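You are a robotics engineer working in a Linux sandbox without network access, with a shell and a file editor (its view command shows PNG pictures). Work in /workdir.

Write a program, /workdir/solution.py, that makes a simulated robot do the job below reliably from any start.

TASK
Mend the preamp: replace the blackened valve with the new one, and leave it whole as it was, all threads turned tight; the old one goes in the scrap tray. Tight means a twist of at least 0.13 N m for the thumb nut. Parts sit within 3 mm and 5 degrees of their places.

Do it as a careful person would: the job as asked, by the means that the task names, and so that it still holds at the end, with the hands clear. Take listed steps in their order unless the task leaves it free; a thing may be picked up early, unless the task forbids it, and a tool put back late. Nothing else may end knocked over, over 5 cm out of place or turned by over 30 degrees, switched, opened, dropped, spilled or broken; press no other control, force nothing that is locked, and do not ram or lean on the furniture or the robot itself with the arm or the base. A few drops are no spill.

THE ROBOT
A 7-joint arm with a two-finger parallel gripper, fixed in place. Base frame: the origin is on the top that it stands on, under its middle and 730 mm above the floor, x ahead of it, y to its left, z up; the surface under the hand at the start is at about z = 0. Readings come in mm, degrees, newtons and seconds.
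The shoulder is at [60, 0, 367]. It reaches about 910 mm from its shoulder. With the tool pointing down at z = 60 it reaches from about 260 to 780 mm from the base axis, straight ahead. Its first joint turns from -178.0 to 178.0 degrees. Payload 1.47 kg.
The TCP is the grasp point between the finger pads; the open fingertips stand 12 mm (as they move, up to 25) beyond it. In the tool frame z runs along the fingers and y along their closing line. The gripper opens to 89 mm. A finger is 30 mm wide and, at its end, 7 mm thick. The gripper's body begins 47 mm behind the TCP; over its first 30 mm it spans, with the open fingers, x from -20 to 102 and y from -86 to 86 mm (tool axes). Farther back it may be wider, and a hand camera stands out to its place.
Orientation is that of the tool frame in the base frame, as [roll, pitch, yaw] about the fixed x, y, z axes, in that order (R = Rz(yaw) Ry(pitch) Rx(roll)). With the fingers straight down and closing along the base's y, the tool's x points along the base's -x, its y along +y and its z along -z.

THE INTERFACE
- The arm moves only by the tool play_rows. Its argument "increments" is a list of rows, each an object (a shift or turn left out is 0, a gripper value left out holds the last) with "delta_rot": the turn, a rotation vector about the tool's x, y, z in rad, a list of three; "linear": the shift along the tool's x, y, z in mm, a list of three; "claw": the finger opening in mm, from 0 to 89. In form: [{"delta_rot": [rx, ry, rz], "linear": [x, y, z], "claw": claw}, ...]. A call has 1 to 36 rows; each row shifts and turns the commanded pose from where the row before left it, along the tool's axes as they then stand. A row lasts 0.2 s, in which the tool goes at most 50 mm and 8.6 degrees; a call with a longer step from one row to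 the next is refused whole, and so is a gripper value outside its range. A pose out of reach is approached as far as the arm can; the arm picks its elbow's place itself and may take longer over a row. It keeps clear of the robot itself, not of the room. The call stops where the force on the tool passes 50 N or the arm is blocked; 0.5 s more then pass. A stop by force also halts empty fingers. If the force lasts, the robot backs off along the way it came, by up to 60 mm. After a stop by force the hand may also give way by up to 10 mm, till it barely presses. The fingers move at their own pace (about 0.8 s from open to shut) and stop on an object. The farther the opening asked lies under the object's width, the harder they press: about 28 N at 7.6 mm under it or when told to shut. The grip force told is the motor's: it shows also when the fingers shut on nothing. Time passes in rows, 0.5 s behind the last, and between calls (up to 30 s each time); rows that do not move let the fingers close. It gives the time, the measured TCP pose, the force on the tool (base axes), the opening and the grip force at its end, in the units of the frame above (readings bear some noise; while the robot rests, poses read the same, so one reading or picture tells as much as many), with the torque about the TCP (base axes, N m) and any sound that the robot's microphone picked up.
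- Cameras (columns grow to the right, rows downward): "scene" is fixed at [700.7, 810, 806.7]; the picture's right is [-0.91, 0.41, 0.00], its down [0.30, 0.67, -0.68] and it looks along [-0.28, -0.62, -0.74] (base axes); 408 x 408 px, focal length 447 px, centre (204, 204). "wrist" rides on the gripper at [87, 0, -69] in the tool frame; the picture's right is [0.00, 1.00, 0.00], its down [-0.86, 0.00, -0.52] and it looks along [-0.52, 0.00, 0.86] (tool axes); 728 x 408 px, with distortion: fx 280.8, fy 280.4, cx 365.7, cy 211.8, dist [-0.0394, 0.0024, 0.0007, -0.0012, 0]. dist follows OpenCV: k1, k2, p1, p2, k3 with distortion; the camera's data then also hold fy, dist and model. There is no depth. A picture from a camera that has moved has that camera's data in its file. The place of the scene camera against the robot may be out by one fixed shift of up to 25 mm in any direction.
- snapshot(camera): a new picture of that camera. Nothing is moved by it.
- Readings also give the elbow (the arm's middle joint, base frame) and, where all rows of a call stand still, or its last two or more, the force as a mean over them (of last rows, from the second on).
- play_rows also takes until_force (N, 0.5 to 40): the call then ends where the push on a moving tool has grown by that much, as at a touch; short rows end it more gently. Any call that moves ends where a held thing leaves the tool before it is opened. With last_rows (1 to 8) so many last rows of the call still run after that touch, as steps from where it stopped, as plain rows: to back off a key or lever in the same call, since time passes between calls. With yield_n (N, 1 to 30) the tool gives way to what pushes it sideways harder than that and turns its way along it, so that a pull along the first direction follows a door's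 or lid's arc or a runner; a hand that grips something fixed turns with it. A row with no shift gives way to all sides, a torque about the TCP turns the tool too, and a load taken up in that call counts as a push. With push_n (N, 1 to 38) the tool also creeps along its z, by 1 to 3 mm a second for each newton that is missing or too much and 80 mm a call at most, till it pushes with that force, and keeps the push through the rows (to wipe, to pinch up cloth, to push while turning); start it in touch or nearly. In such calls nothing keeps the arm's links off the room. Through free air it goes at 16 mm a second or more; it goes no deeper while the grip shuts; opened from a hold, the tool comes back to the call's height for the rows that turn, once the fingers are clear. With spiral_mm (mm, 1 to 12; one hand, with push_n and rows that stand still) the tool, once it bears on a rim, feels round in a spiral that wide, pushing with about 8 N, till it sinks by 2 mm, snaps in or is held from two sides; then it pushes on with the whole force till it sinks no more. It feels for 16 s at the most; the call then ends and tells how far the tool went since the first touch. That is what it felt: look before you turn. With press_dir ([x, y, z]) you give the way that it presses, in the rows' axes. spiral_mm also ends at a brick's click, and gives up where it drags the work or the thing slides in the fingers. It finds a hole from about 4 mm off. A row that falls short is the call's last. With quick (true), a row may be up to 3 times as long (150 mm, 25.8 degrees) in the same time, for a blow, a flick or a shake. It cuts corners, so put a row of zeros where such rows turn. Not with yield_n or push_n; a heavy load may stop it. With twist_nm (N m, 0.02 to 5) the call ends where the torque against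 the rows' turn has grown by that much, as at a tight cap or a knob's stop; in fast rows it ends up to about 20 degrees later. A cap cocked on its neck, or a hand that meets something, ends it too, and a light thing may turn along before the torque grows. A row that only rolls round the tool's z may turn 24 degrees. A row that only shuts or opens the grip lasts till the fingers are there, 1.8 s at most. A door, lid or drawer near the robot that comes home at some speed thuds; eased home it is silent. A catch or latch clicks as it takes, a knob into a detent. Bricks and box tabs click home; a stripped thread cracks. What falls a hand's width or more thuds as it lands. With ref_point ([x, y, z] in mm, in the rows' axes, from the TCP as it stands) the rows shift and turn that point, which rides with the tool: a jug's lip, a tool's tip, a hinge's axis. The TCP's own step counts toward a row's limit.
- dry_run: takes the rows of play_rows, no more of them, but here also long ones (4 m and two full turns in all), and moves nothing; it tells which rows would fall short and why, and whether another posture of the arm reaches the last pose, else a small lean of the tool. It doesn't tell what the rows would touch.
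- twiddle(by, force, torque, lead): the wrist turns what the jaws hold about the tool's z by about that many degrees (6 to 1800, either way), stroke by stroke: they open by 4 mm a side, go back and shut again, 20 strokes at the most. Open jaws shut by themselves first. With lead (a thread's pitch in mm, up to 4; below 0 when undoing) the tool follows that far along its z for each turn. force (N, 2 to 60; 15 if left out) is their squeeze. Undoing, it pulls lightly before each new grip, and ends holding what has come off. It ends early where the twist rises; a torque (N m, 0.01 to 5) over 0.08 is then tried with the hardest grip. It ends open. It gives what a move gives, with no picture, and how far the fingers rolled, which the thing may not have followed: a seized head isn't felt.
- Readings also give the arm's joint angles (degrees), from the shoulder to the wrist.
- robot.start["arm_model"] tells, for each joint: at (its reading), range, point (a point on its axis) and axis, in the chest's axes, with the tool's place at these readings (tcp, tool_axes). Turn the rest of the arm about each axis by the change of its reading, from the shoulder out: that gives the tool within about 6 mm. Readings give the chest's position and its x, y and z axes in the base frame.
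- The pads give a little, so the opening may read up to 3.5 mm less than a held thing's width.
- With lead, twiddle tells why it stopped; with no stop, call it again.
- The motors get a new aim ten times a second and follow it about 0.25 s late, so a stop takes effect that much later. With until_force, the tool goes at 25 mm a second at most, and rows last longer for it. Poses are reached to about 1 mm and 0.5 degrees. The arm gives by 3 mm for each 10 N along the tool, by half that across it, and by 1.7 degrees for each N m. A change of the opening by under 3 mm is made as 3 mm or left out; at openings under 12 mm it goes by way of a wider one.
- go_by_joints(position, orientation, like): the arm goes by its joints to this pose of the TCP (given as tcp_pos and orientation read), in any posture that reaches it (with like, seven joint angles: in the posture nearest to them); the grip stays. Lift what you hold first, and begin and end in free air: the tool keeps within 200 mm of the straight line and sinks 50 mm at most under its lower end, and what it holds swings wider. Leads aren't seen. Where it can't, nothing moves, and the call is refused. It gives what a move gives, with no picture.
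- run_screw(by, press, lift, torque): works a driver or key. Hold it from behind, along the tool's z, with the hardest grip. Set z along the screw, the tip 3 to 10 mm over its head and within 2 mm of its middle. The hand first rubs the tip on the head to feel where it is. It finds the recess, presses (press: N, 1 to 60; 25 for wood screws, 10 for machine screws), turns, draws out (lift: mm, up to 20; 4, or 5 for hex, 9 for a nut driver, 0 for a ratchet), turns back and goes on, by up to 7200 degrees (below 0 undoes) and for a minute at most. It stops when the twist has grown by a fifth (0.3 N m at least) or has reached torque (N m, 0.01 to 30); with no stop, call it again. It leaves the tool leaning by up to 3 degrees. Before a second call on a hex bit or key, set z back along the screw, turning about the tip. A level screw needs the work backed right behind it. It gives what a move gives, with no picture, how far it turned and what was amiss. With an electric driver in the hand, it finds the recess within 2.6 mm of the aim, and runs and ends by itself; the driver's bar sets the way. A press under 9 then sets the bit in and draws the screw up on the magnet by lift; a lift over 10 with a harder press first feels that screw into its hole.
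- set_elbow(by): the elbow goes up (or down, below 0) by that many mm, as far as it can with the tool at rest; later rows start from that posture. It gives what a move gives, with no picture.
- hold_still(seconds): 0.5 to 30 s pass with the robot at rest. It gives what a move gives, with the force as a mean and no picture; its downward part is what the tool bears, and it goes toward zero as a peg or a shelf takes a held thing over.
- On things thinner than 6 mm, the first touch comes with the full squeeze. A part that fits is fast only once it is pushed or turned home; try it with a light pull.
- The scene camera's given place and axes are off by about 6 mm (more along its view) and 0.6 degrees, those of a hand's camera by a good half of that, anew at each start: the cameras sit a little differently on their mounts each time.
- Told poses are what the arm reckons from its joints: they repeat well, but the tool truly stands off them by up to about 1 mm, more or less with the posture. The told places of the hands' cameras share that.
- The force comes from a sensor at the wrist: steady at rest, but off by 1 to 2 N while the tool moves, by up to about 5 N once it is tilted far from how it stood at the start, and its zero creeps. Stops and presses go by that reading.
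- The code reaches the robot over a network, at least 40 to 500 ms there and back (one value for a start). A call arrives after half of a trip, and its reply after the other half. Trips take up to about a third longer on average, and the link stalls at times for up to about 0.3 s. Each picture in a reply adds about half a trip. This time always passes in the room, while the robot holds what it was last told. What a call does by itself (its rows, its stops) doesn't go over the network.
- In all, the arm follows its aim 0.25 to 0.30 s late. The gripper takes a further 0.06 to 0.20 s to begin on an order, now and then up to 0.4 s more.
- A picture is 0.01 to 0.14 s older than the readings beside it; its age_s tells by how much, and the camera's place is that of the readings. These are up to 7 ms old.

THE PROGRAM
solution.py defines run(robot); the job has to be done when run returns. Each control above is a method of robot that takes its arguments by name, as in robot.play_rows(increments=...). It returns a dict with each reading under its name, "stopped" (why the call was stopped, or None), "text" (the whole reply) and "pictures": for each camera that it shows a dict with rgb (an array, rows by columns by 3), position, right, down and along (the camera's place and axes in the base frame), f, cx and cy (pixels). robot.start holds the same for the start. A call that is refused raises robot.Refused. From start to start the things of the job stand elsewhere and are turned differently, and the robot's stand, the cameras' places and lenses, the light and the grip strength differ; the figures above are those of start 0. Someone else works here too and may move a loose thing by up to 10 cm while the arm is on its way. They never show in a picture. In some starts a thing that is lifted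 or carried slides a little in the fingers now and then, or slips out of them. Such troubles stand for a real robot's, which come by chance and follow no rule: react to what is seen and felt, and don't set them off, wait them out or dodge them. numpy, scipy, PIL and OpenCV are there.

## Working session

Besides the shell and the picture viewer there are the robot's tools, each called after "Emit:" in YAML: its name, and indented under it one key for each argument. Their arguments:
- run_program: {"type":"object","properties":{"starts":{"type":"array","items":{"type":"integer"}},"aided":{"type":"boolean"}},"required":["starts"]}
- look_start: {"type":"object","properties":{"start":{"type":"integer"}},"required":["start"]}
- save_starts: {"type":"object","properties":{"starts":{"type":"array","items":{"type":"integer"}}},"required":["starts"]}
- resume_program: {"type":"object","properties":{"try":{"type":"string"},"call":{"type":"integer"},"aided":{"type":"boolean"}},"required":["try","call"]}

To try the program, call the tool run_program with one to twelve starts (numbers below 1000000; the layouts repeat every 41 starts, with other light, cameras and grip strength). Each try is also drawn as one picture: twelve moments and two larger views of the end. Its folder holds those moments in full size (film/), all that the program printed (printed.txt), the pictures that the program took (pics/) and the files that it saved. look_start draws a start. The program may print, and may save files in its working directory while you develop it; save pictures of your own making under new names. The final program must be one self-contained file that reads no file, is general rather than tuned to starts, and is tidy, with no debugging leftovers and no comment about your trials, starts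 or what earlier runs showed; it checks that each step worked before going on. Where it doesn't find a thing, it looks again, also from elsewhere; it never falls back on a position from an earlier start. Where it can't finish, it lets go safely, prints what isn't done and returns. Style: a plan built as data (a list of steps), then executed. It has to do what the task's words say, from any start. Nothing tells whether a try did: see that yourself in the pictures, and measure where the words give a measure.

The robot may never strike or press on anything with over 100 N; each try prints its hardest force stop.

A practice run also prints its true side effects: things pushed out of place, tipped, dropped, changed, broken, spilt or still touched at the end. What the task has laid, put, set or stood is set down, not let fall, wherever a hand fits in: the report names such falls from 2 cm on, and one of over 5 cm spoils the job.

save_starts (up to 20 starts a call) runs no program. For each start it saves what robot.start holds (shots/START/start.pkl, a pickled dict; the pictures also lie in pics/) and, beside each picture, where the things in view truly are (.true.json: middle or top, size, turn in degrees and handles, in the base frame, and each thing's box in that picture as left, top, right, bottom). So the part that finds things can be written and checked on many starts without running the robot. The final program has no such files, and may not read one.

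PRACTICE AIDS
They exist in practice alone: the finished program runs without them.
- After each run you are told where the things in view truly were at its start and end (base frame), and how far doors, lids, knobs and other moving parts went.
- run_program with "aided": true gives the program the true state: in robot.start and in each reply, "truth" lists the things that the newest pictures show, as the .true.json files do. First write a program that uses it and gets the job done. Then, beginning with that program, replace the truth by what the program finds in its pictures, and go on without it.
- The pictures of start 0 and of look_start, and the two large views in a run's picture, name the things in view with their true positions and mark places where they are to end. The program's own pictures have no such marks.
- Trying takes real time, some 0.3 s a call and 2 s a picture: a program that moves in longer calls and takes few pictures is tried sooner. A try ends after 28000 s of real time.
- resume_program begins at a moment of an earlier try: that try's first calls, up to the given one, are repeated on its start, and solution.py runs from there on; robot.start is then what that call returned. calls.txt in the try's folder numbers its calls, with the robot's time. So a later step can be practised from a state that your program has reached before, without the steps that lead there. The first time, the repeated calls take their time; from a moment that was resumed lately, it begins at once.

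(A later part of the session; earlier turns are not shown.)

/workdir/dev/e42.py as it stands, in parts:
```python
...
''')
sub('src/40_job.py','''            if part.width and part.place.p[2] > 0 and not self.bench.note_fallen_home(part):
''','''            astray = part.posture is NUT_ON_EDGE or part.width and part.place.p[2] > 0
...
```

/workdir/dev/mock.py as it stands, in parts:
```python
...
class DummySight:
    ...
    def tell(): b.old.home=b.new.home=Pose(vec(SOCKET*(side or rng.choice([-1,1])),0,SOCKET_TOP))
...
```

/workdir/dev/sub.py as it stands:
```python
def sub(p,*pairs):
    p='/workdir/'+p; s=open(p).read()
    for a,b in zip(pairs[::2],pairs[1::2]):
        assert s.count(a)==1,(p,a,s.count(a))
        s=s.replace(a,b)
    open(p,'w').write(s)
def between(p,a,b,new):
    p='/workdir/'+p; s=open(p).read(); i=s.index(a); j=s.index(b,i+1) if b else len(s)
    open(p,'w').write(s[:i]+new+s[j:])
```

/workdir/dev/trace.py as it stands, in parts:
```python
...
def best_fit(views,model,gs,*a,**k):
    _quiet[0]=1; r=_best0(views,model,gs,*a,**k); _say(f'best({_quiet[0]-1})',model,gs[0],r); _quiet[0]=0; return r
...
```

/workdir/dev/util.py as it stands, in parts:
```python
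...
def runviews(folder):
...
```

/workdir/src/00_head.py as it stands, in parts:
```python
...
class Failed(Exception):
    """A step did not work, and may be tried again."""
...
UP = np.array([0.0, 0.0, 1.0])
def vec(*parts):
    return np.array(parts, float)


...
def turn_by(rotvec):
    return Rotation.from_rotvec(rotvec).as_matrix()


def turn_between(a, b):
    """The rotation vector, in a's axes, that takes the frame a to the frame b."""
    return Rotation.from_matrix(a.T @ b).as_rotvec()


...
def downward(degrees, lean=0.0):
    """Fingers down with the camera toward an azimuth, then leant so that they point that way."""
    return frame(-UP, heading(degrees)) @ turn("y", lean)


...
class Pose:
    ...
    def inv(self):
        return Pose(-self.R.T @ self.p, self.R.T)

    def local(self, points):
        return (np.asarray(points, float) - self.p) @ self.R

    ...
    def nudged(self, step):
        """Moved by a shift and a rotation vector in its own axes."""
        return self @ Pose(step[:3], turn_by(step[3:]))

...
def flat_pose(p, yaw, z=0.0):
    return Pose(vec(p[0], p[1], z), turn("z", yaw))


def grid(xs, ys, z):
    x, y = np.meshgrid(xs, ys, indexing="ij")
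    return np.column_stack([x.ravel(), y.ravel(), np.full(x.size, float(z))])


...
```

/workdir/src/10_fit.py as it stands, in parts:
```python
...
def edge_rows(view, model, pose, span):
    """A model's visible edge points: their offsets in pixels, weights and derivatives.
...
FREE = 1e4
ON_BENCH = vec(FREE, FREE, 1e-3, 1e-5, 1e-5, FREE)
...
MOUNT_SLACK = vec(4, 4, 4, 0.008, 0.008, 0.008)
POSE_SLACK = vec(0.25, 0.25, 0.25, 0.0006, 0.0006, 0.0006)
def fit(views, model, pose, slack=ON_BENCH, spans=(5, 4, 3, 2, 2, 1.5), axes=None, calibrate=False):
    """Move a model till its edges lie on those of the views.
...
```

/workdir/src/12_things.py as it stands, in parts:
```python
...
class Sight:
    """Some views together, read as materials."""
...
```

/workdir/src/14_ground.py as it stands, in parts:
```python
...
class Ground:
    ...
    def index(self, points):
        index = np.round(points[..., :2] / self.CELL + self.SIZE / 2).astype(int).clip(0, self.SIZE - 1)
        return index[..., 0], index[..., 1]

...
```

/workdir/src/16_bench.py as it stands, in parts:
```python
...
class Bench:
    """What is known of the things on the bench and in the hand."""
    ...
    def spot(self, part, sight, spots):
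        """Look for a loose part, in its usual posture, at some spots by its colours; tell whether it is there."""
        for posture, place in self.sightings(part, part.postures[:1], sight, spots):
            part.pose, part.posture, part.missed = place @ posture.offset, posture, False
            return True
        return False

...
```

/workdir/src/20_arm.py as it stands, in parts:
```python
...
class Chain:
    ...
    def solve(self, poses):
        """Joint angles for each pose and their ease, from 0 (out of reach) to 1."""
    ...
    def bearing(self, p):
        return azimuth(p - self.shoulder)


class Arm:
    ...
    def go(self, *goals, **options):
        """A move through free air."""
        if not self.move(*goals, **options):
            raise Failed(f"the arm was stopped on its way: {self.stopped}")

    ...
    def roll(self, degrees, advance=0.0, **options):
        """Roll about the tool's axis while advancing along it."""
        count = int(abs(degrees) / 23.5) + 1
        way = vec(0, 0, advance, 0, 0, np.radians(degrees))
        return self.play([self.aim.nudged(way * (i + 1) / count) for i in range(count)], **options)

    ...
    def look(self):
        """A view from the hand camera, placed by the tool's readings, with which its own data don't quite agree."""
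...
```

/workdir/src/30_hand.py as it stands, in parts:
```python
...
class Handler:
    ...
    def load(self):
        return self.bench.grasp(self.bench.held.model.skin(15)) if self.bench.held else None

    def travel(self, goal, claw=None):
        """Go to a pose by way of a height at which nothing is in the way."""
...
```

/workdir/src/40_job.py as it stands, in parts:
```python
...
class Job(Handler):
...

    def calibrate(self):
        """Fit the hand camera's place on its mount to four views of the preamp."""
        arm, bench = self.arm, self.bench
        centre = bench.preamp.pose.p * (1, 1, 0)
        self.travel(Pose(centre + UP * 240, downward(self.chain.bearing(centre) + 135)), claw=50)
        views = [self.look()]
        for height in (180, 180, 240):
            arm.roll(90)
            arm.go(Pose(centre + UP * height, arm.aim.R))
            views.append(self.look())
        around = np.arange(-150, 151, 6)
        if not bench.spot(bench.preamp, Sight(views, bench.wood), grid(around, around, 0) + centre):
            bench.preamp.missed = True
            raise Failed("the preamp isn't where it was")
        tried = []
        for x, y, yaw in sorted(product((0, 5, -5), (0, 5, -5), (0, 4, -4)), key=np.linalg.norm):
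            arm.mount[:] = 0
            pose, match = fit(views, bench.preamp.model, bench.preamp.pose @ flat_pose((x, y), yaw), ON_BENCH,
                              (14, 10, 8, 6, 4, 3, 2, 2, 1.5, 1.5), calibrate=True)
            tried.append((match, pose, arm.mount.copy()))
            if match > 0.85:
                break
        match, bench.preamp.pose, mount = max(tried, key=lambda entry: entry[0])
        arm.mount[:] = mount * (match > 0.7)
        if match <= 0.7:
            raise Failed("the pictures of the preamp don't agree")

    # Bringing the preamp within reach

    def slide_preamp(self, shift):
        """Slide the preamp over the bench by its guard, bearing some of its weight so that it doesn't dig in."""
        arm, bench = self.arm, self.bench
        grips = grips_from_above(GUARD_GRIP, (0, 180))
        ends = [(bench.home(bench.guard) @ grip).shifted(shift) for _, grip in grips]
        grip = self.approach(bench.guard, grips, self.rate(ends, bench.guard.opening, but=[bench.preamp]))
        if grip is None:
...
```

```bash
cd /workdir && sed -n '/^class View/,$p' src/10_fit.py
```

```text
class View:
    """A picture, with its camera's place and its blinds: the models and poses of what is in its way."""

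    def __init__(self, picture, mount=None):
        self.rgb = np.asarray(picture["rgb"], np.float32)
        self.told = Pose(np.array(picture["position"], float),
                         np.column_stack([picture[k] for k in ("right", "down", "along")]))
        self.focal = vec(picture["f"], picture.get("fy", picture["f"]))
        self.centre = vec(picture["cx"], picture["cy"])
        self.dist = np.array(picture.get("dist", np.zeros(5)), float)
        self.mount = np.zeros(6) if mount is None else mount
        self.tool, self.blinds = None, []
        self.tone = np.sqrt(cv2.GaussianBlur(self.rgb, (0, 0), 0.6) + 10)

    @property
    def camera(self):
        return self.told.nudged(self.mount)

    def pixels(self, seen):
        """Where points that are given in the camera's frame show."""
        k1, k2, p1, p2, k3 = self.dist
        xy = np.clip(seen[..., :2] / np.maximum(seen[..., 2:], 1e-3), -2, 2)
        x, y = xy[..., 0], xy[..., 1]
        r2 = x * x + y * y
        gain = 1 + r2 * (k1 + r2 * (k2 + r2 * k3))
        return np.stack([x * gain + 2 * p1 * x * y + p2 * (r2 + 2 * x * x),
                         y * gain + p1 * (r2 + 2 * y * y) + 2 * p2 * x * y], -1) * self.focal + self.centre

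    def project(self, points):
        return self.pixels(self.camera.local(points))

    def rays(self, pixels):
        """The directions, in the base frame, in which these pixels look."""
        target = np.asarray(pixels, float)
        xy = (target - self.centre) / self.focal
        for _ in range(8):
            seen = np.concatenate([xy, np.ones_like(xy[..., :1])], -1)
            xy = xy + (target - self.pixels(seen)) / self.focal
        return unit(np.concatenate([xy, np.ones_like(xy[..., :1])], -1)) @ self.camera.R.T

    def at_height(self, pixels, z):
        rays, eye = self.rays(pixels), self.camera.p
        return eye + rays * ((z - eye[2]) / np.minimum(rays[..., 2:], -1e-3))

    def shows(self, points, margin=3, grow=1.5, owner=None):
        """Which points lie in the picture and clear of the blinds, other than the model that owns them."""
        camera = self.camera
        seen = camera.local(points)
        uv = self.pixels(seen)
        rows, columns = self.rgb.shape[:2]
        inside = (seen[:, 2] > 10) & np.all((uv > margin) & (uv < vec(columns, rows) - 1 - margin), 1)
        for model, pose in self.blinds:
            if model is not owner:
                inside &= ~model.hides(pose.local(camera.p), pose.local(points), grow)
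        return inside

    def sample(self, image, uv):
        """The image's values at these pixels, interpolated."""
        flat = uv.reshape(-1, 2).astype(np.float32)
        padded = np.resize(flat, (len(flat) // 1024 + 1, 1024, 2))
        values = cv2.remap(image, padded, None, cv2.INTER_LINEAR, borderMode=cv2.BORDER_REPLICATE)
        return values.reshape(-1, *image.shape[2:])[:len(flat)].reshape(uv.shape[:-1] + image.shape[2:])

    def colours(self, points):
        return self.sample(self.rgb, self.project(points))

    @cached_property
    def hues(self):
        """For each pixel: the logarithms of red over green, of blue over green and of green."""
        red, green, blue = np.log(cv2.GaussianBlur(self.rgb, (0, 0), 0.9) + 6).transpose(2, 0, 1)
        return np.dstack([red - green, blue - green, green])

    @cached_property
    def clear(self):
        """For each pixel: 1 where it shows the room, 0 on the blinds and on the picture's border."""
        rows, columns = self.rgb.shape[:2]
        pixels = np.dstack(np.meshgrid(np.arange(1.5, columns, 4), np.arange(1.5, rows, 4)))
        shown = self.shows(self.camera.p + 400 * self.rays(pixels).reshape(-1, 3), grow=3.0)
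        return cv2.resize(shown.reshape(pixels.shape[:2]).astype(np.float32), (columns, rows))


# ----------------------------------------------------------------- edge fits

def find_edges(view, uv, normals, span):
    """The offset along each normal to the likeliest edge within a span, and its strength."""
    steps = np.arange(-span - 1.5, span + 1.6, 0.5)
    tangents = normals[:, ::-1] * (1, -1)
    lines = uv[:, None] + steps[:, None] * normals[:, None]
    profile = sum(view.sample(view.tone, lines + side * tangents[:, None]) for side in (-0.8, 0, 0.8)) / 3
    slope = np.linalg.norm(profile[:, 2:] - profile[:, :-2], axis=2)
    before, middle, after = slope[:, :-2], slope[:, 1:-1], slope[:, 2:]
    offsets = steps[2:-2]
    score = np.where((middle >= before) & (middle > after), np.sqrt(middle), 0)
    score = score * np.exp(-0.5 * (offsets / (0.8 * span)) ** 2)
    at = np.arange(len(uv)), score.argmax(1)
    bend = np.minimum(before[at] - 2 * middle[at] + after[at], -1e-6)
    offset = offsets[at[1]] + np.clip(0.25 * (before[at] - after[at]) / bend, -0.25, 0.25)
    return offset, np.where(score[at] > 0, middle[at], 0)


def edge_rows(view, model, pose, span):
    """A model's visible edge points: their offsets in pixels, weights and derivatives.

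    The derivatives are by the model's pose and by the camera's mount, each in its own axes.
    """
    camera = view.camera
    eye = pose.local(camera.p)
    points, tangents = model.edges(eye)
    world = pose(points)
    keep = view.shows(world, margin=span + 2, owner=model) & ~model.hides(eye, points)
    points, tangents, seen = points[keep], tangents[keep], camera.local(world[keep])
    if not len(points):
        return np.zeros(0), np.zeros(0), np.zeros((0, 12))
    to_camera = camera.R.T @ pose.R
    uv = view.pixels(seen)
    slopes = np.stack([view.pixels(seen + 0.01 * axis) - uv for axis in np.eye(3)], -1) / 0.01
    along = unit(np.einsum("nij,nj->ni", slopes, tangents @ to_camera.T))
    normals = along[:, ::-1] * (1, -1)
    offset, strength = find_edges(view, uv, normals, span)
    by_camera = np.einsum("ni,nij->nj", normals, slopes)
    by_model = by_camera @ to_camera
    rows = np.hstack([by_model, np.cross(points, by_model), -by_camera, -np.cross(seen, by_camera)])
    return offset, np.clip((strength - 0.15) / 0.6, 0, 1), rows


FREE = 1e4
ON_BENCH = vec(FREE, FREE, 1e-3, 1e-5, 1e-5, FREE)
NEAR_BENCH = vec(FREE, FREE, 1.0, 0.002, 0.002, FREE)
ROUND_ON_BENCH = vec(FREE, FREE, 0.3, 1e-5, 1e-5, 1e-5)
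ROLLED_OVER = vec(0.5, 5, 5, 0.2, 0.01, 1e-4)
AT_HOME = vec(0.4, 0.4, 5, 1e-5, 1e-5, 1e-5)
NEAR_HOME = vec(4, 4, 5, 0.01, 0.04, 0.04)
IN_JAWS = vec(3, 0.7, 2, 0.003, 0.001, 0.008)
MOUNT_SLACK = vec(4, 4, 4, 0.008, 0.008, 0.008)
POSE_SLACK = vec(0.25, 0.25, 0.25, 0.0006, 0.0006, 0.0006)


def fit(views, model, pose, slack=ON_BENCH, spans=(5, 4, 3, 2, 2, 1.5), axes=None, calibrate=False):
    """Move a model till its edges lie on those of the views.

    slack says how far the pose may stray from the guess, along and about some axes (by default its own).
    With calibrate, the views' shared mount is fitted as well.
    Returns the pose and the share of the model's edge points that found an edge.
    """
    guess, mount, match = pose, views[0].mount, 0.0
    count = 12 if calibrate else 6
    spread = np.eye(12)
    if axes is not None:
        spread[:3, :3] = spread[3:6, 3:6] = guess.R.T @ axes
    prior = (spread * np.r_[slack, MOUNT_SLACK] ** -2.0 @ spread.T)[:count, :count]
    for span in spans:
        strayed = np.r_[guess.R.T @ (pose.p - guess.p), turn_between(guess.R, pose.R), mount]
        normal, pull = prior, -prior @ strayed[:count]
        found = []
        for view in views:
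            offset, weight, rows = edge_rows(view, model, pose, span)
            found.append((np.abs(offset) < 1.0) & (weight > 0.1))
            weight = weight / (1 + (offset / (0.35 * span)) ** 2) / (0.4 * span) ** 2
            block, wish = rows.T @ (rows * weight[:, None]), rows.T @ (weight * offset)
            if len(views) > 1:
                # Each view's own pose is a little off, which limits what it can tell.
                lost = block[:, 6:] @ np.linalg.inv(block[6:, 6:] + np.diag(POSE_SLACK ** -2.0))
                block, wish = block - lost @ block[6:], wish - lost @ wish[6:]
            normal, pull = normal + block[:count, :count], pull + wish[:count]
        step = np.linalg.solve(normal, pull)
        pose = pose.nudged(step[:6])
        if calibrate:
            mount += step[6:]
        found = np.concatenate(found)
        match = found.sum() / max(len(found), 12)
    return pose, match


def best_fit(views, model, guesses, slack, axes=None):
    """The fit that matches best from some guesses, of which the likeliest come first."""
    best = guesses[0], 0.0
    for guess in guesses:
        best = max(best, fit(views, model, guess, slack, axes=axes), key=lambda entry: entry[1])
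        if best[1] > 0.85:
            break
    return best
```

```bash
cd /workdir/dev && cat > t2.py <<'E'
import glob,pickle,numpy as np
np.set_printoptions(precision=2,suppress=True,linewidth=170)
M=[]
for d in sorted(glob.glob('/workdir/runs/04[014]_start*')+glob.glob('/workdir/runs/03[58]_start*')):
    try: R=pickle.load(open(d+'/views.pkl','rb'))
    except Exception: continue
    m=R[-1]['mount']; M.append(np.r_[m[:3],np.degrees(m[3:])])
    L=open(d+'/trace.txt').read().split('== calibrate')[1].split('\n==')[0].split('\n')
    f=[l.split('match ')[1][:4] for l in L if l.startswith('   fit')]
    if len(f)>1 or float(f[0])<0.9 or np.linalg.norm(M[-1][3:])>0.8: print(d[-11:],M[-1],len(f),f[:6],max(f))
print(np.std(M,0),np.mean(M,0),len(M))
E
python t2.py
```

```text
/035_start2 [-2.72  0.26 -3.13 -0.06 -0.08  0.02] 27 ['0.80', '0.80', '0.80', '0.80', '0.81', '0.80'] 0.81
/035_start3 [ 4.88 -0.85 -3.24 -0.11 -0.38 -0.34] 27 ['0.20', '0.33', '0.17', '0.16', '0.28', '0.69'] 0.81
/035_start5 [ 1.48 -2.32 -5.72  0.3   0.19  0.08] 6 ['0.48', '0.37', '0.37', '0.47', '0.31', '0.94'] 0.94
/035_start8 [-1.11  0.01 -5.73  0.24 -0.08 -0.02] 6 ['0.61', '0.52', '0.54', '0.68', '0.35', '0.91'] 0.91
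038_start10 [ 3.81 -0.03 -0.59 -0.4   0.35  0.13] 22 ['0.30', '0.39', '0.30', '0.28', '0.31', '0.39'] 0.87
038_start11 [ 0.15  2.17 -2.37 -0.08  0.11  0.05] 1 ['0.87'] 0.87
038_start12 [-0.69  0.09  4.82  0.22  0.19  0.12] 6 ['0.49', '0.51', '0.23', '0.22', '0.44', '0.93'] 0.93
038_start13 [-1.71  1.1  -1.76 -0.31  0.17  0.13] 7 ['0.46', '0.26', '0.69', '0.30', '0.80', '0.31'] 0.86
038_start14 [ 0.77  4.01 -3.72 -0.42  0.2   0.11] 4 ['0.62', '0.63', '0.35', '0.87'] 0.87
038_start15 [-2.27  1.51  4.3  -0.3  -0.15 -0.02] 7 ['0.61', '0.34', '0.35', '0.41', '0.48', '0.31'] 0.87
038_start16 [ 0. -0.  0.  0.  0.  0.] 87 ['0.26', '0.24', '0.25', '0.22', '0.43', '0.28'] 0.72
038_start17 [-2.58  2.39 -0.35  0.07  0.32  0.25] 1 ['0.89'] 0.89
/038_start4 [-2.42  0.44  2.11 -0.08  0.16  0.16] 1 ['0.86'] 0.86
/038_start6 [ 2.87 -1.87 -1.59  0.08 -0.08 -0.11] 12 ['0.43', '0.45', '0.23', '0.35', '0.29', '0.73'] 0.90
040_start26 [ 1.93  0.16  4.37 -0.47 -0.31 -0.24] 1 ['0.89'] 0.89
040_start27 [ 4.5   1.03  0.12 -0.11  0.6   0.25] 22 ['0.23', '0.29', '0.20', '0.23', '0.23', '0.48'] 0.89
040_start29 [ 0.71  3.55 -3.64 -0.28  0.19  0.09] 1 ['0.88'] 0.88
040_start30 [ 1.19  0.81 -2.79 -0.59  0.07  0.03] 1 ['0.88'] 0.88
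041_start25 [-1.3   0.39  1.05  0.07  0.29  0.2 ] 1 ['0.88'] 0.88
041_start30 [ 1.22  0.74 -2.77 -0.63  0.07  0.01] 1 ['0.89'] 0.89
041_start33 [ 1.34 -3.79 -4.41 -0.06  0.11  0.04] 1 ['0.89'] 0.89
041_start35 [-0.22  0.36 -4.45  0.01 -0.16 -0.09] 1 ['0.86'] 0.86
041_start36 [ 5.19 -1.63  6.08 -0.19  0.27  0.05] 5 ['0.40', '0.32', '0.37', '0.30', '0.93'] 0.93
041_start37 [-2.2  -1.33  0.73 -0.02 -0.13 -0.05] 1 ['0.89'] 0.89
041_start38 [ 0.42  3.36 -4.35  0.02 -0.03 -0.02] 1 ['0.86'] 0.86
041_start40 [-1.38  3.08 -6.35  0.03  0.19  0.13] 1 ['0.88'] 0.88
044_start42 [ 0.07 -2.87  1.08  0.14  0.1   0.05] 1 ['0.88'] 0.88
044_start60 [ 0.11  0.79  4.1  -0.    0.05  0.01] 1 ['0.89'] 0.89
044_start62 [-0.41 -4.95 -4.77  0.01 -0.37 -0.2 ] 6 ['0.68', '0.30', '0.56', '0.37', '0.65', '0.90'] 0.90
044_start67 [-2.63  0.41  6.75  0.02 -0.05  0.03] 1 ['0.86'] 0.86
044_start71 [ 1.9   1.09 -1.43 -0.19 -0.14 -0.15] 1 ['0.89'] 0.89
044_start81 [-1.83  2.11 13.87 -0.03 -0.3  -0.13] 135 ['0.35', '0.49', '0.24', '0.23', '0.44', '0.32'] 0.71
[2.13 1.97 4.37 0.21 0.21 0.12] [ 0.06  0.11 -0.12 -0.12  0.01  0.01] 54
```

```bash
cd /workdir && python - <<'E'
import sys; sys.path.insert(0,'dev')
from sub import sub,between
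s=open('src/10_fit.py').read()
a=s.index('def fit(views'); b=s.index('def best_fit')
s=s[:a]+'''def fit(views, model, pose, slack=ON_BENCH, spans=(5, 4, 3, 2, 2, 1.5), axes=None, singly=None):
    """Move a model till its edges lie on those of the views.

    slack says how far the pose may stray from the guess, along and about some axes (by default its own).
    Given the model's poses as the views show it singly, their shared mount is fitted as well.
    Returns the pose and the share of the model's edge points that found an edge.
    """
    guess, mount, match = pose, views[0].mount, 0.0
    count = 12 if singly else 6
    spread = np.eye(12)
    if axes is not None:
        spread[:3, :3] = spread[3:6, 3:6] = guess.R.T @ axes
    prior = (spread * np.r_[slack, MOUNT_SLACK] ** -2.0 @ spread.T)[:count, :count]
    for span in spans:
        normal, pull = prior, -prior @ np.r_[guess.way_to(pose), mount][:count]
        found = []
        for view, shown in zip(views, singly or [pose] * len(views)):
            offset, weight, rows = edge_rows(view, model, shown, span)
            found.append((np.abs(offset) < 1.0) & (weight > 0.1))
            weight = weight / (1 + (offset / (0.35 * span)) ** 2) / (0.4 * span) ** 2
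            if singly:
                offset = offset + rows[:, :6] @ pose.way_to(shown)
            block, wish = rows.T @ (rows * weight[:, None]), rows.T @ (weight * offset)
            if len(views) > 1:
                # Each view's own pose is a little off, which limits what it can tell.
                lost = block[:, 6:] @ np.linalg.inv(block[6:, 6:] + np.diag(POSE_SLACK ** -2.0))
                block, wish = block - lost @ block[6:], wish - lost @ wish[6:]
            normal, pull = normal + block[:count, :count], pull + wish[:count]
        step = np.linalg.solve(normal, pull)
        pose, singly = pose.nudged(step[:6]), None
        mount[:count - 6] += step[6:]
        found = np.concatenate(found)
        match = found.sum() / max(len(found), 12)
    return pose, match


'''+s[b:]
s=s.replace('MOUNT_SLACK = vec(4, 4, 4, 0.008, 0.008, 0.008)','OFF_BENCH = vec(FREE, FREE, FREE, 0.01, 0.01, FREE)\nMOUNT_SLACK = vec(4, 4, 8, 0.008, 0.008, 0.008)')
open('src/10_fit.py','w').write(s)
E
sed -n '/^class Pose/,/^def flat_pose/p' src/00_head.py; grep -n 'turn_between' src/*.py
```

```text
class Pose:
    p: np.ndarray
    R: np.ndarray = field(default_factory=lambda: np.eye(3))

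    def __matmul__(self, other):
        return Pose(self.p + self.R @ other.p, self.R @ other.R)

    def __call__(self, points):
        return np.asarray(points, float) @ self.R.T + self.p

    def inv(self):
        return Pose(-self.R.T @ self.p, self.R.T)

    def local(self, points):
        return (np.asarray(points, float) - self.p) @ self.R

    def shifted(self, by):
        return Pose(self.p + by, self.R)

    def raised(self, by):
        return self.shifted(UP * by)

    def backed(self, by):
        return self.shifted(-self.R[:, 2] * by)

    def nudged(self, step):
        """Moved by a shift and a rotation vector in its own axes."""
        return self @ Pose(step[:3], turn_by(step[3:]))

    @property
    def yaw(self):
        return azimuth(self.R[:, 0])

    @property
    def tilt(self):
        return float(np.degrees(np.arccos(np.clip(self.R[2, 2], -1, 1))))


def flat_pose(p, yaw, z=0.0):
src/00_head.py:44:def turn_between(a, b):
src/20_arm.py:101:            shift, twist = here.local(pose.p).round(1), turn_between(here.R, pose.R).round(3)
src/20_arm.py:118:            way = np.r_[start.local(goal.p), turn_between(start.R, goal.R)]
```

```bash
cd /workdir && python - <<'E'
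import sys; sys.path.insert(0,'dev')
from sub import sub,between
sub('src/00_head.py','''        return self @ Pose(step[:3], turn_by(step[3:]))
''','''        return self @ Pose(step[:3], turn_by(step[3:]))

    def way_to(self, other):
        """The step that nudges it to another pose."""
        return np.r_[self.local(other.p), turn_between(self.R, other.R)]
''')
sub('src/20_arm.py','way = np.r_[start.local(goal.p), turn_between(start.R, goal.R)]','way = start.way_to(goal)')
E
cat > dev/t3.py <<'E'
from util import *
import time,sys
from multiprocessing import Pool
def calib(views,model,guess):
    shifts=sorted(product((0,5,-5),(0,5,-5),(0,7,-7,14,-14),(0,3,-3)),key=lambda s:np.linalg.norm(np.array(s)*(1,1,0.5,1.5)))
    singly=[];z=0
    for view in views:
        pose,match=best_fit([view],model,[guess@flat_pose((x,y),yaw,z) for x,y,z,yaw in shifts[:70]],OFF_BENCH)
        singly.append((pose,match))
        if match>0.7: guess=pose
    good=[(v,p) for v,(p,m) in zip(views,singly) if m>0.6]
    ms=np.array([m for _,m in singly])
    if len(good)<2: return None,0,ms
    vs,ps=zip(*good)
    pose,match=fit(vs,model,flat_pose(ps[0].p,ps[0].yaw),ON_BENCH,(2,3,2,2,1.5,1.5),singly=ps)
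    return pose,match,ms
def one(arg):
    d,seed=arg
    V=runviews(d); T=open(d+'/trace.txt').read().split('== calibrate')[1].split('\n==')[0]
    ns=[int(l.split()[0][1:]) for l in T.split('\n') if l.endswith(' look')][:4]
    ns=[n if n in V else n-1 for n in ns]
    mount=np.zeros(6); views=[V[n] for n in ns]; ref=V[max(V)].mount.copy()
    if seed:
        e=np.random.default_rng(seed).normal(size=6)*vec(3.5,3.5,7,.006,.006,.004); 
        for v in views: v.told=v.told.nudged(ref).nudged(-e)
        ref=e
    for v in views: v.mount=mount
    b=Bench(); b.wood=V[max(V)].r['wood']; b.preamp.pose=views[0].parts['preamp']; c=b.preamp.pose.p*(1,1,0)
    t=time.process_time(); around=np.arange(-150,151,6)
    if not b.spot(b.preamp,Sight(views,b.wood),grid(around,around,0)+c): return f'{d[-11:]} nospot'
    pose,match,ms=calib(views,b.preamp.model,b.preamp.pose)
    df=mount-ref; k=np.r_[1,1,1,57.3,57.3,57.3]
    flag=match<0.8 or np.abs(df*k).max()>1.5
    return (flag,f'{d[-11:]} {seed} single {ms} match {match:.2f} mount {mount*k} diff {df*k} t {time.process_time()-t:.1f}',match,time.process_time()-t)
if __name__=='__main__':
    D=sorted(glob.glob('/workdir/runs/04[014]_start*'))
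    with Pool(os.cpu_count()) as P: R=P.map(one,[(d,s and s+i*7) for i,d in enumerate(D) for s in eval(sys.argv[1])],1)
    for r in R:
        if isinstance(r,str): print(r)
        elif r[0]: print(r[1])
    R=[r for r in R if not isinstance(r,str)]; print(len(R),np.percentile([r[2] for r in R],[0,10,50,90]),np.percentile([r[3] for r in R],[50,90,100]))
E
cd dev && nproc && time OMP_NUM_THREADS=1 python t3.py '[0]'
```

```text
2
040_start27 0 single [0.59 0.33 0.59 0.9 ] match 0.00 mount [0. 0. 0. 0. 0. 0.] diff [-4.5  -1.03 -0.12  0.11 -0.6  -0.25] t 4.8
044_start81 0 single [0.91 0.34 0.25 0.58] match 0.00 mount [0. 0. 0. 0. 0. 0.] diff [  1.83  -2.11 -13.87   0.03   0.3    0.13] t 3.1
36 [0.   0.86 0.9  0.92] [1.04 2.35 4.84]
real	0m44.770s
user	1m13.405s
sys	0m6.452s
```

```bash
cd /workdir/dev && python - <<'E'
from sub import sub
sub('t3.py','def calib(views,model,guess):','def calib(views,model,b,spots):',
'''        pose,match=best_fit(''','''        b.spot(b.preamp,Sight([view],b.wood),spots); guess=b.preamp.pose
        pose,match=best_fit(''',
'''        if match>0.7: guess=pose
''','''        if os.environ.get('V'): print(guess.p,guess.yaw,pose.p,pose.yaw,match)
''',
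'''    if not b.spot(b.preamp,Sight(views,b.wood),grid(around,around,0)+c): return f'{d[-11:]} nospot'
''','','calib(views,b.preamp.model,b.preamp.pose)','calib(views,b.preamp.model,b,grid(around,around,0)+c)')
E
V=1 python -c "
from t3 import *
print(one(('/workdir/runs/044_start81',0))[1]); print(one(('/workdir/runs/040_start27',0))[1])"; time OMP_NUM_THREADS=1 python t3.py '[0,1]'
```

```text
044_start81 0 single [0.91 0.34 0.25 0.58] match 0.00 mount [0. 0. 0. 0. 0. 0.] diff [  1.83  -2.11 -13.87   0.03   0.3    0.13] t 3.9
040_start27 0 single [0.59 0.33 0.59 0.9 ] match 0.00 mount [0. 0. 0. 0. 0. 0.] diff [-4.5  -1.03 -0.12  0.11 -0.6  -0.25] t 4.1
040_start20 8 single [0.47 0.95 0.33 0.28] match 0.00 mount [0. 0. 0. 0. 0. 0.] diff [6.08 4.68 9.53 0.12 0.8  0.04] t 4.1
040_start22 22 single [0.56 0.89 0.46 0.26] match 0.00 mount [0. 0. 0. 0. 0. 0.] diff [ 4.89  4.21  9.12  0.21 -0.5   0.37] t 4.0
040_start27 0 single [0.59 0.33 0.59 0.9 ] match 0.00 mount [0. 0. 0. 0. 0. 0.] diff [-4.5  -1.03 -0.12  0.11 -0.6  -0.25] t 4.0
041_start30 92 single [0.48 0.63 0.54 0.49] match 0.00 mount [0. 0. 0. 0. 0. 0.] diff [ 8.55  3.54  9.44  0.46  0.14 -0.25] t 5.1
041_start33 113 single [0.6  0.32 0.45 0.93] match 0.76 mount [ 0.08 -3.57 -2.15 -1.92  0.86  0.51] diff [-5.5  -5.42 -1.73 -1.15  0.52 -0.06] t 3.7
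041_start35 127 single [0.7  0.36 0.35 0.55] match 0.00 mount [0. 0. 0. 0. 0. 0.] diff [ 5.64  6.41 -3.21  0.17  0.59 -0.37] t 4.8
044_start70 225 single [0.93 0.29 0.28 0.5 ] match 0.00 mount [0. 0. 0. 0. 0. 0.] diff [-5.21  4.37 11.33  0.32  0.06 -0.1 ] t 4.5
044_start81 0 single [0.91 0.34 0.25 0.58] match 0.00 mount [0. 0. 0. 0. 0. 0.] diff [  1.83  -2.11 -13.87   0.03   0.3    0.13] t 4.0
72 [0.   0.77 0.9  0.92] [1.25 4.01 5.15]Traceback (most recent call last):
  File "<stdin>", line 2, in <module>
  File "/workdir/dev/sub.py", line 2, in sub
    p='/workdir/'+p; s=open(p).read()
                       ~~~~^^^
FileNotFoundError: [Errno 2] No such file or directory: '/workdir/t3.py'

real	1m40.469s
user	3m4.534s
sys	0m10.378s
```

```bash
cd /workdir/dev && python - <<'E'
from sub import sub
sub('dev/t3.py','def calib(views,model,guess):','def calib(views,model,b,spots):',
'''        pose,match=best_fit(''','''        b.spot(b.preamp,Sight([view],b.wood),spots); guess=b.preamp.pose
        pose,match=best_fit(''',
'''        if match>0.7: guess=pose
''','''        if os.environ.get('V'): print(guess.p,guess.yaw,pose.p,pose.yaw,match)
''',
'''    if not b.spot(b.preamp,Sight(views,b.wood),grid(around,around,0)+c): return f'{d[-11:]} nospot'
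''','','calib(views,b.preamp.model,b.preamp.pose)','calib(views,b.preamp.model,b,grid(around,around,0)+c)')
E
V=1 python -c "
from t3 import *
print(one(('/workdir/runs/044_start81',0))[1]); print(one(('/workdir/runs/040_start27',0))[1])"; time OMP_NUM_THREADS=1 python t3.py '[0,1]'
```

```text
[625.79 168.76   0.  ] -137.50000000000003 [618.67 172.62  10.99] -137.41911287787846 0.9028132992327366
[637.29 168.76   0.  ] -137.50000000000003 [632.26 171.17  11.4 ] -137.58208238577902 0.9087591240875912
[630.29 160.26   0.  ] -137.50000000000003 [630.66 157.01  10.82] -137.40396836489666 0.8590425531914894
[625.79 164.76   0.  ] -140.0 [620.58 162.05   3.35] -137.7269190358455 0.6106194690265486
044_start81 0 single [0.9  0.91 0.86 0.61] match 0.88 mount [-2.25  2.5  14.27  0.05 -0.24 -0.12] diff [-0.42  0.4   0.4   0.08  0.06  0.01] t 2.6
[540.38 165.37   0.  ] -156.00000000000003 [538.73 164.79  -0.61] -156.50271289058614 0.9002557544757033
[541.38 178.87   0.  ] -156.5 [536.98 176.34  -0.51] -156.7559036441178 0.8630573248407644
[541.69 173.81   0.  ] -153.50000000000003 [547.58 177.54  -0.91] -156.4994965244932 0.9330985915492958
[553.38 169.87   0.  ] -158.0 [550.16 167.15  -0.7 ] -156.73627616064746 0.896969696969697
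040_start27 0 single [0.9  0.86 0.93 0.9 ] match 0.89 mount [ 4.58  1.01  0.13 -0.12  0.59  0.24] diff [ 0.07 -0.02  0.   -0.   -0.01 -0.01] t 1.2
040_start23 0 single [0.95 0.89 0.8  0.63] match 0.49 mount [ 2.3  -6.51  2.45  0.07 -0.14 -0.16] diff [ 1.57 -3.49 -2.44  0.15  0.13  0.01] t 3.4
041_start34 0 single [0.92 0.91 0.62 0.94] match 0.50 mount [-3.31 -3.19 -3.71 -0.3  -0.09  0.03] diff [-3.45 -3.23 -2.09 -0.04 -0.08  0.03] t 2.1
044_start65 204 single [0.5  0.57 0.41 0.94] match 0.00 mount [0. 0. 0. 0. 0. 0.] diff [ -3.29  -0.58 -15.71  -0.38  -0.02   0.19] t 4.0
72 [0.   0.87 0.9  0.92] [1.64 3.06 5.41]
real	1m39.664s
user	3m5.590s
sys	0m10.490s
```

```bash
cd /workdir/dev && python - <<'E'
from sub import sub
sub('dev/t3.py','shifts[:70]','shifts','if m>0.6]','if m>max(m for _,m in singly)-0.13]',
'''    return pose,match,ms''','''    pose,match=fit(views,model,pose,ON_BENCH,(3,2,2,1.5,1.5),singly=[pose]*4)
    return pose,match,ms''','    if len(good)<2: return None,0,ms\n','')
E
time OMP_NUM_THREADS=1 python t3.py '[0,1,1001]'
```

```text
041_start38 148 single [0.56 0.35 0.6  0.88] match 0.38 mount [ 1.41 -3.86 17.19 -0.36 -0.25 -0.18] diff [ 0.75 -1.02  0.84 -0.55 -0.3   0.1 ] t 6.3
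044_start71 1232 single [0.8  0.48 0.57 0.95] match 0.34 mount [-0.02  0.51 -3.7   0.37  0.45  0.27] diff [5.42 4.61 2.63 0.12 0.11 0.32] t 5.6
108 [0.34 0.88 0.9  0.92] [1.59 5.34 6.65]
real	2m55.685s
user	5m30.609s
sys	0m14.164s
```

```bash
cd /workdir && python - <<'E'
s=open('src/40_job.py').read()
a=s.index('    def calibrate'); b=s.index('    # Bringing the preamp')
s=s[:a]+'''    def calibrate(self):
        """Fit the hand camera's place on its mount to four views of the preamp."""
        arm, bench, preamp = self.arm, self.bench, self.bench.preamp
        centre, first = preamp.pose.p * (1, 1, 0), (135, 155, 115)[len(self.shunned) % 3]
        self.travel(Pose(centre + UP * 240, downward(self.chain.bearing(centre) + first)), claw=50)
        views = [self.look()]
        for height in (180, 180, 240):
            arm.roll(90)
            arm.go(Pose(centre + UP * height, arm.aim.R))
            views.append(self.look())
        around, fits = np.arange(-150, 151, 6), []
        misses = sorted(product((0, 5, -5), (0, 5, -5), (0, 3, -3), (0, 7, -7, 14, -14)),
                        key=lambda miss: np.linalg.norm(vec(*miss) * (1, 1, 1.5, 0.5)))
        for view in views:
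            if bench.spot(preamp, Sight([view], bench.wood), grid(around, around, 0) + centre):
                guesses = [preamp.pose @ flat_pose((x, y), yaw, z) for x, y, yaw, z in misses]
                fits.append((view, *best_fit([view], preamp.model, guesses, OFF_BENCH)))
        if not fits:
            preamp.missed = True
            raise Failed("the preamp isn't where it was")
        best = max(match for *_, match in fits)
        clear, poses, _ = zip(*(entry for entry in fits if entry[2] > best - 0.13))
        pose, _ = fit(clear, preamp.model, flat_pose(poses[0].p, poses[0].yaw), spans=(2, 3, 2, 2), singly=poses)
        preamp.pose, match = fit(views, preamp.model, pose, spans=(3, 2, 2, 1.5, 1.5), singly=[pose] * len(views))
        if match <= 0.7:
            arm.mount[:] = 0
            raise Failed("the pictures of the preamp don't agree")

'''+s[b:]
open('src/40_job.py','w').write(s)
E
W=180 dev/ctx 044 63 "FAILED the new valve isn" 22 6; echo; W=180 dev/ctx 044 81 "FAILED the new valve lies" 14 40 | grep -v 'view_from\|look$'
```

```text
#203 379.50 touch<touch<travel uf10 [513.2,83.7,98.6] az -44.80 q7 154 F [0.5,-0.3,-0.2] Mz -0.01 gap 27.60 
#204 381.90 touch<touch<set_down uf5 [513.7,83.3,62.9] az -44.80 q7 159 F [0.5,0.0,-0.2] Mz -0.05 gap 27.60 
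#205 384.30 touch<touch<set_down uf3.0 [513.7,83.6,52.2] az -44.90 q7 161 F [0.5,0.5,0.6] Mz -0.04 gap 27.60 STOP touch@8
#206 385.30 release<set_down<scrap_old_valve [513.7,83.4,52.2] az -44.90 q7 161 F [0.4,0.1,0.7] Mz -0.02 gap 27.60 
#207 386.40 grip<release<set_down [513.6,83.4,53.1] az -44.90 q7 161 F [0.7,0.1,-0.1] Mz -0.07 gap 43.20 
#208 387.90 release<set_down<scrap_old_valve [489.2,107.9,81.3] az -44.80 q7 157 F [0.4,0.0,0.0] Mz -0.03 gap 43.20 
#209 389.50 travel<inspect<scrap_old_valve [489.1,108.5,179.7] az -44.80 q7 141 F [0.6,0.0,0.2] Mz -0.05 gap 43.20 
#210 392.30 swing<travel<inspect [529.9,67.7,222.7] az -45.10 q7 53 F [0.4,-0.1,-0.1] Mz -0.01 gap 43.20 
#212 look
 best(1) 90 match 0.69 moved [-0.3 0.62 -0. ] [ 0. -0. -0.04]
 best(45) 90 match 0.46 moved [ 0.59 1.59 -0. ] [ 0. 0. -9.75]
 best(45) 90 match 0.60 moved [0.45 2.74 0. ] [0. 0. 4.87]
 best(45) 90 match 0.43 moved [-7.76 -1.76 -0. ] [ 0. -0. -0.46]
 seen scrap tray True [529.34 68.19 -0. ] -135.20 
== fit the new valve 19
#213 396.80 swing<swing<travel [483.2,509.4,227.8] az 15.00 q7 40 F [0.3,0.1,-0.3] Mz 0.00 gap 43.20 
#214 398.60 swing<swing<travel [25.6,792.5,203.9] az 75.00 q7 27 F [0.2,0.0,-0.4] Mz 0.02 gap 43.20 
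#215 399.60 touch<touch<travel uf10 [26.1,794.0,205.2] az 74.90 q7 26 F [0.5,0.2,-0.2] Mz 0.02 gap 43.20 
#217 look
 best(1) 100 match 0.11 moved [-2.49 -0.57 0.07] [-1.85 -0.01 0. ]
 best(15) 100 match 0.28 moved [3.37 8.41 0. ] [-0. -0. 0.]
 seen new valve False
 FAILED the new valve isn't where it was
#218 402.90 grip<get_clear<recover [26.1,793.9,205.2] az 74.90 q7 26 F [0.4,0.1,-0.1] Mz 0.02 gap 57.30 
#219 404.60 survey<recover [28.0,773.2,328.7] az 74.90 q7 24 F [0.5,0.5,-0.4] Mz 0.03 gap 0.00 
#220 407.40 swing<view_from_above<survey [340.2,313.6,389.9] az 48.40 q7 0 F [0.6,0.3,-0.3] Mz 0.02 gap 0.00 
#222 look
#223 411.50 swing<view_from_above<survey [560.7,271.0,390.2] az 28.40 q7 0 F [0.7,0.0,0.0] Mz 0.01 gap 0.00 
#225 look

#350 645.50 release<set_down<scrap_old_valve [479.5,49.2,57.1] az -44.20 q7 162 F [0.4,-0.8,-1.0] Mz 0.01 gap 27.70 
#351 646.80 grip<release<set_down [480.7,49.3,57.0] az -44.70 q7 162 F [0.5,-0.7,-0.6] Mz -0.01 gap 43.20 
#352 648.00 release<set_down<scrap_old_valve [457.3,71.1,88.3] az -44.60 q7 158 F [0.3,-0.7,-0.6] Mz 0.01 gap 43.20 
#353 649.50 travel<inspect<scrap_old_valve [456.9,70.5,179.7] az -44.50 q7 138 F [0.3,-0.9,-0.7] Mz 0.01 gap 43.20 
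#354 652.10 swing<travel<inspect [494.4,34.7,222.1] az -44.80 q7 49 F [-0.1,0.3,-0.5] Mz -0.01 gap 43.20 
 best(1) 90 match 0.50 moved [ 0.41 -1.24 0. ] [-0. 0. -0.13]
 best(28) 90 match 0.86 moved [7.18 2.1 0. ] [-0. -0. 5.35]
 seen scrap tray True [496.48 35.54 0. ] -134.65 
== fit the new valve 111
#357 655.80 swing<travel<inspect [433.1,111.0,224.0] az -44.60 q7 61 F [-0.1,0.2,-0.8] Mz -0.01 gap 43.20 
 best(1) 100 match 0.91 moved [-0.36 -0.34 0.29] [0.83 0.1 0. ]
 seen new valve True [446.17 127.79 15.29] -128.55 
 FAILED the new valve lies out of reach
#360 659.90 grip<get_clear<recover [433.1,111.1,224.0] az -44.60 q7 61 F [-0.2,0.3,-0.5] Mz -0.02 gap 57.20 
#361 661.20 survey<recover [432.0,111.0,330.7] az -44.60 q7 60 F [0.3,0.4,-0.8] Mz -0.02 gap 0.00 
 best(1) 236 match 0.87 moved [0.84 0.22 1.88] [ 0.05 -0.02 -0.06]
 seen preamp True [625.41 165.36 1.88] -137.63 
 best(1) 90 match 0.75 moved [ 0.15 -0.12 0. ] [ 0. 0. -1.06]
 best(45) 90 match 0.83 moved [ 0.2 3.14 -0. ] [0. 0. 0.93]
 seen scrap tray True [498.64 35.65 -0. ] -134.57 
 best(1) 214 match 0.91 moved [-0.55 -0.37 -0.21] [ 0.09 -0.02 -0.03]
 seen guard True [503.5 359.16 9.89] -134.99 
 best(1) 58 match 0.82 moved [-0.15 -0.58 0.08] [0. 0. 0.]
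 best(12) 58 match 0.87 moved [-0.13 -0.23 0.08] [0. 0. 0.]
 seen left thumb nut True [611.87 306.27 0.08] 149.90 
 best(1) 58 match 0.88 moved [-1.03 -0.13 0.06] [ 0. -0. 0.]
 best(1) 58 match 0.86 moved [0.73 0.42 0.06] [-0. 0. 0.]
 seen right thumb nut True [520.72 270.42 0.06] -179.90 
 best(1) 100 match 0.76 moved [ 0.7 -0.2 -0.22] [-1.42 0.31 0. ]
 best(45) 100 match 0.80 moved [-3.35 1.62 -0.22] [-0.03 0.3 0.17]
 seen new valve True [446.76 127.4 14.78] -138.18 
#374 683.40 swing<travel<inspect [432.6,110.4,224.5] az 28.20 q7 -12 F [0.0,0.3,-0.5] Mz -0.01 gap 0.00 
 best(1) 100 match 0.88 moved [0.13 0.62 0.15] [ 2.3 -0.05 -0. ]
 best(1) 100 match 0.90 moved [ 2.9 -2.15 0.13] [-6.71 -0.02 0.01]
 seen new valve True [446.91 127.97 15.13] -122.75 
#377 689.30 swing<travel<approach [386.4,101.3,179.3] az -145.60 q7 -74 F [0.4,-0.3,-0.2] Mz 0.01 gap 0.00 
#378 690.80 grip<travel<approach [386.7,101.4,179.3] az -145.70 q7 -74 F [0.4,-0.3,-0.3] Mz 0.00 gap 43.60 
#379 695.90 touch<touch<travel uf10 [386.2,101.6,72.7] az -145.70 q7 -40 F [0.3,-0.3,-0.2] Mz 0.02 gap 43.60 
 best(1) 100 match 0.90 moved [-0.12 1.92 -0.31] [ 2.72 -0.73 0. ]
 best(45) 100 match 0.74 moved [-3.38 4.31 0.16] [ 2.95 0.22 -0.17]
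 seen new valve True [446.75 129.93 14.69] -128.83 
#382 698.80 come_down<close_on<pick_up [395.1,99.6,63.5] az -143.20 q7 -39 F [0.1,-0.5,-0.2] Mz 0.03 gap 43.60 
#383 701.30 touch<touch<come_down uf6 [416.1,99.5,38.7] az -143.20 q7 -37 F [-0.2,0.1,0.1] Mz 0.05 gap 43.60 
```

```bash
cd /workdir && grep -n 'seen new valve' -B8 runs/044_start63/trace.txt | grep -v '#' | head -40 | cut -c1-170; cat src/14_ground.py | sed -n 1,200p
```

```text
11-   search [(0.88, [489, 342]), (0.75, [499, 362]), (0.56, [519, 370]), (0.55, [486, 315]), (0.46, [477, -333])]
12-   seen preamp True [489.37 342.     0.  ] -117.00 
13-   search [(0.94, [526, 69]), (0.74, [493, 73]), (0.73, [496, 99]), (0.72, [527, 101]), (0.7, [557, 70])]
14-   seen scrap tray True [526.44  69.27   0.  ] -135.00 
15-   search [(0.76, [703, 442]), (0.6, [43, 858]), (0.56, [-33, 882]), (0.55, [59, 812]), (0.55, [74, 206])]
16:   seen new valve True [703.22 442.11  15.  ] -41.00 
--
179-   best(1) 100 match 0.64 moved [ 1.6  -3.64  0.01] [-0.97  0.2  -0.  ]
180-   search [(0.78, [705, 439]), (0.6, [36, 863]), (0.6, [725, 423]), (0.55, [69, 867]), (0.53, [65, 808])]
181-   search [(0.85, [503, 363]), (0.85, [529, 412]), (0.85, [459, 282]), (0.85, [482, 323]), (0.7, [536, 430])]
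182-   best(45) 100 match 0.67 moved [-0.01 -1.12 -0.1 ] [-8.18  0.07  0.18]
183-   best(45) 100 match 0.51 moved [-6.52  2.43  0.11] [-4.43  0.34 -0.16]
184-   best(45) 100 match 0.68 moved [-2.87  2.04 -0.1 ] [-6.33  0.06  0.18]
185-   best(45) 100 match 0.61 moved [  1.5  -13.7    0.08] [-17.92   0.02   0.18]
186-   best(45) 100 match 0.55 moved [ 0.04 10.96 -0.05] [10.12 -0.1  -0.18]
187:   seen new valve True [ 33.03 865.26  14.9 ] 42.50 
--
266-   best(1) 100 match 0.11 moved [-2.49 -0.57  0.07] [-1.85 -0.01  0.  ]
267-   search [(0.47, [-27, 997]), (0.41, [6, 973]), (0.41, [161, 752]), (0.37, [-116, 997])]
268-   search [(0.51, [-36, 993]), (0.48, [-64, 999]), (0.48, [13, 954]), (0.46, [1, 966]), (0.43, [-103, 945])]
269-   best(15) 100 match 0.28 moved [3.37 8.41 0.  ] [-0. -0.  0.]
270:   seen new valve False
--
292-   best(1) 58 match 0.94 moved [-0.28 -0.11  0.06] [-0. -0.  0.]
293-   seen left thumb nut True [449.8  469.04   0.06] 149.90 
294-   best(1) 58 match 0.93 moved [0.   0.09 0.13] [ 0.  0. -0.]
295-   seen right thumb nut True [430.56 163.26   0.13] 134.80 
296-   best(1) 100 match 0.56 moved [-1.96  1.57 -0.06] [-1.96  0.19 -0.  ]
297-   search [(0.8, [705, 438]), (0.71, [546, 49]), (0.63, [546, 61]), (0.6, [55, 860]), (0.58, [81, 191])]
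298-   search [(0.76, [36, 205]), (0.72, [62, 204]), (0.69, [87, 203]), (0.66, [974, 35]), (0.65, [944, 48])]
299-   best(45) 100 match 0.76 moved [-0.7  -0.48  0.15] [-5.14 -0.02  0.  ]
300:   seen new valve True [704.02 437.63  15.15] -38.59 
303-   best(1) 100 match 0.85 moved [-1.07 -0.45  0.44] [ 4.2  -0.12 -0.  ]
304-   search [(0.85, [706, 441]), (0.61, [719, 418]), (0.53, [730, 448])]
305-   search [(0.73, [703, 435]), (0.68, [721, 414]), (0.47, [563, 405]), (0.46, [554, 407]), (0.3, [609, 397])]
306-   best(1) 100 match 0.87 moved [-1.07 -2.03  0.29] [2.36 0.26 0.  ]
307:   seen new valve True [704.68 438.7   15.29] -44.76 
312-   best(1) 100 match 0.88 moved [-0.48  0.34 -0.51] [ 0.59 -0.36 -0.  ]
313-   search [(0.85, [703, 440]), (0.62, [727, 438])]
314-   search [(0.66, [719, 424]), (0.63, [734, 408]), (0.38, [840, 495]), (0.36, [780, 577]), (0.29, [833, 561])]
# ------------------------------------------------------------------ the bench

class Ground:
    """A map of the bench: where it is bare, and how high whatever else stands on it may be.

    What the views don't show is taken from the map before, or else counts as cluttered.
    """

    CELL, SIZE, WORKING_ROOM = 5.0, 440, 200.0
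    LEVELS = (0, 25, 55, 80, 110, 140, 170, 200, 235, 275)

    def __init__(self, sight, things, before=None):
        axis = (np.arange(self.SIZE) - self.SIZE / 2) * self.CELL
        self.cells = grid(axis, axis, 0)
        like = {name: self.mapped(sight.each((name,), self.cells)[0] > 0.4).any(0)
                for name in ("wood", "mat", "cloth", "beech", "paper")}
        seen = self.mapped(sight.each(("wood",), self.cells)[1] > 0.5)
        hidden = self.mapped(np.array([self.hidden(view, things) for view in sight.views]))
        shown = (seen & ~hidden).any(0)
        clutter = ~(like["wood"] | like["mat"] | like["cloth"]) & (shown | ~seen.any(0))
        if before:
            like = {name: np.where(shown, like[name], before.like[name]) for name in like}
            clutter = np.where(shown, clutter, before.clutter)
        self.like, self.clutter = like, clutter
        clutter = ndimage.binary_opening(clutter, np.ones((3, 3)))
        bulky = ndimage.binary_opening(clutter & ~like["beech"], np.ones((6, 6)))
        stand = self.mapped((np.abs(self.cells[:, 0] + 12) < 190) & (np.abs(self.cells[:, 1]) < 178))
        self.heights = np.max([25.0 * clutter, 55.0 * bulky, 110.0 * stand], 0)

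        # Leaflets lean back from one side of the mat, and the bench's working room lies across from them.
        # The floor looks like the bench's wood, so elsewhere the bench counts only as far as things stand on it.
        mat = self.cells[self.largest(like["mat"]).ravel()]
        middle, (length, width), angle = cv2.minAreaRect(mat[:, :2].astype(np.float32))
        feet = np.vstack([mat] + [pose(model.skin(60)) for model, pose in things])
        sides, reaches = [], np.zeros(4)
        for quarter, (ahead, aside) in enumerate([(length, width), (width, length)] * 2):
            side = flat_pose(middle, angle + 90 * quarter) @ Pose(vec(ahead / 2, 0, 0))
            beyond, along, _ = self.mapped(side.local(self.cells).T)
            abreast = np.abs(along) < aside / 2 - 30
            sides.append(beyond)
            reaches[quarter] = max(reaches[quarter], side.local(feet)[:, 0].max() + 20)
            if (like["paper"] & clutter)[abreast & (np.abs(beyond - 150) < 150)].mean() > 0.25:
                foot = min((d for d in range(-80, 0, 5) if clutter[abreast & (np.abs(beyond - d) < 5)].mean() > 0.45),
                           default=0)
                slope = np.clip(1.45 * (beyond - foot) + 10, 0, 270)
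                self.heights = np.maximum(self.heights, (abreast | clutter) * slope)
                reaches[quarter - 2] = max(reaches[quarter - 2], self.WORKING_ROOM)
        on_bench = np.all(np.array(sides) < reaches[:, None, None], 0)
        self.gaps = np.array([self.distances(self.heights > level) for level in self.LEVELS[:-1]])
        surface = ndimage.binary_closing(like["wood"] | like["mat"], np.ones((3, 3)))
        self.room = self.distances(~(surface & on_bench & (self.heights == 0)))

    def mapped(self, values):
        return values.reshape(*values.shape[:-1], self.SIZE, self.SIZE)

    def index(self, points):
        index = np.round(points[..., :2] / self.CELL + self.SIZE / 2).astype(int).clip(0, self.SIZE - 1)
        return index[..., 0], index[..., 1]

    def distances(self, region):
        """For each cell, how far it lies from a region."""
        return cv2.distanceTransform((~region).astype(np.uint8), cv2.DIST_L2, 5).clip(0, 1e3) * self.CELL

    def hidden(self, view, things):
        """Which cells the view can't see for the things."""
        hidden = np.zeros(len(self.cells), bool)
        for model, pose in things:
            near = np.linalg.norm(self.cells - pose.p, axis=1) < 350
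            hidden[near] |= model.hides(pose.local(view.camera.p), pose.local(self.cells[near]), grow=10)
        return hidden

    @staticmethod
    def largest(region):
        """The largest piece of a region, with its thin lines filled in."""
        solid = ndimage.binary_closing(ndimage.binary_opening(region, np.ones((3, 3))), iterations=2)
        labels, count = ndimage.label(solid)
        if not count:
            raise Failed("the mat is not to be seen")
        return labels == 1 + np.bincount(labels.ravel())[1:].argmax()

    def distance(self, points):
        """How far each point lies from whatever stands on the bench."""
        index = self.index(points)
        return np.min([np.hypot(gaps[index], np.maximum(points[..., 2] - top, 0))
                       for gaps, top in zip(self.gaps, self.LEVELS[1:])], 0)

    def room_at(self, points):
        """How far the bare bench stretches round each point."""
        return self.room[self.index(points)]
```

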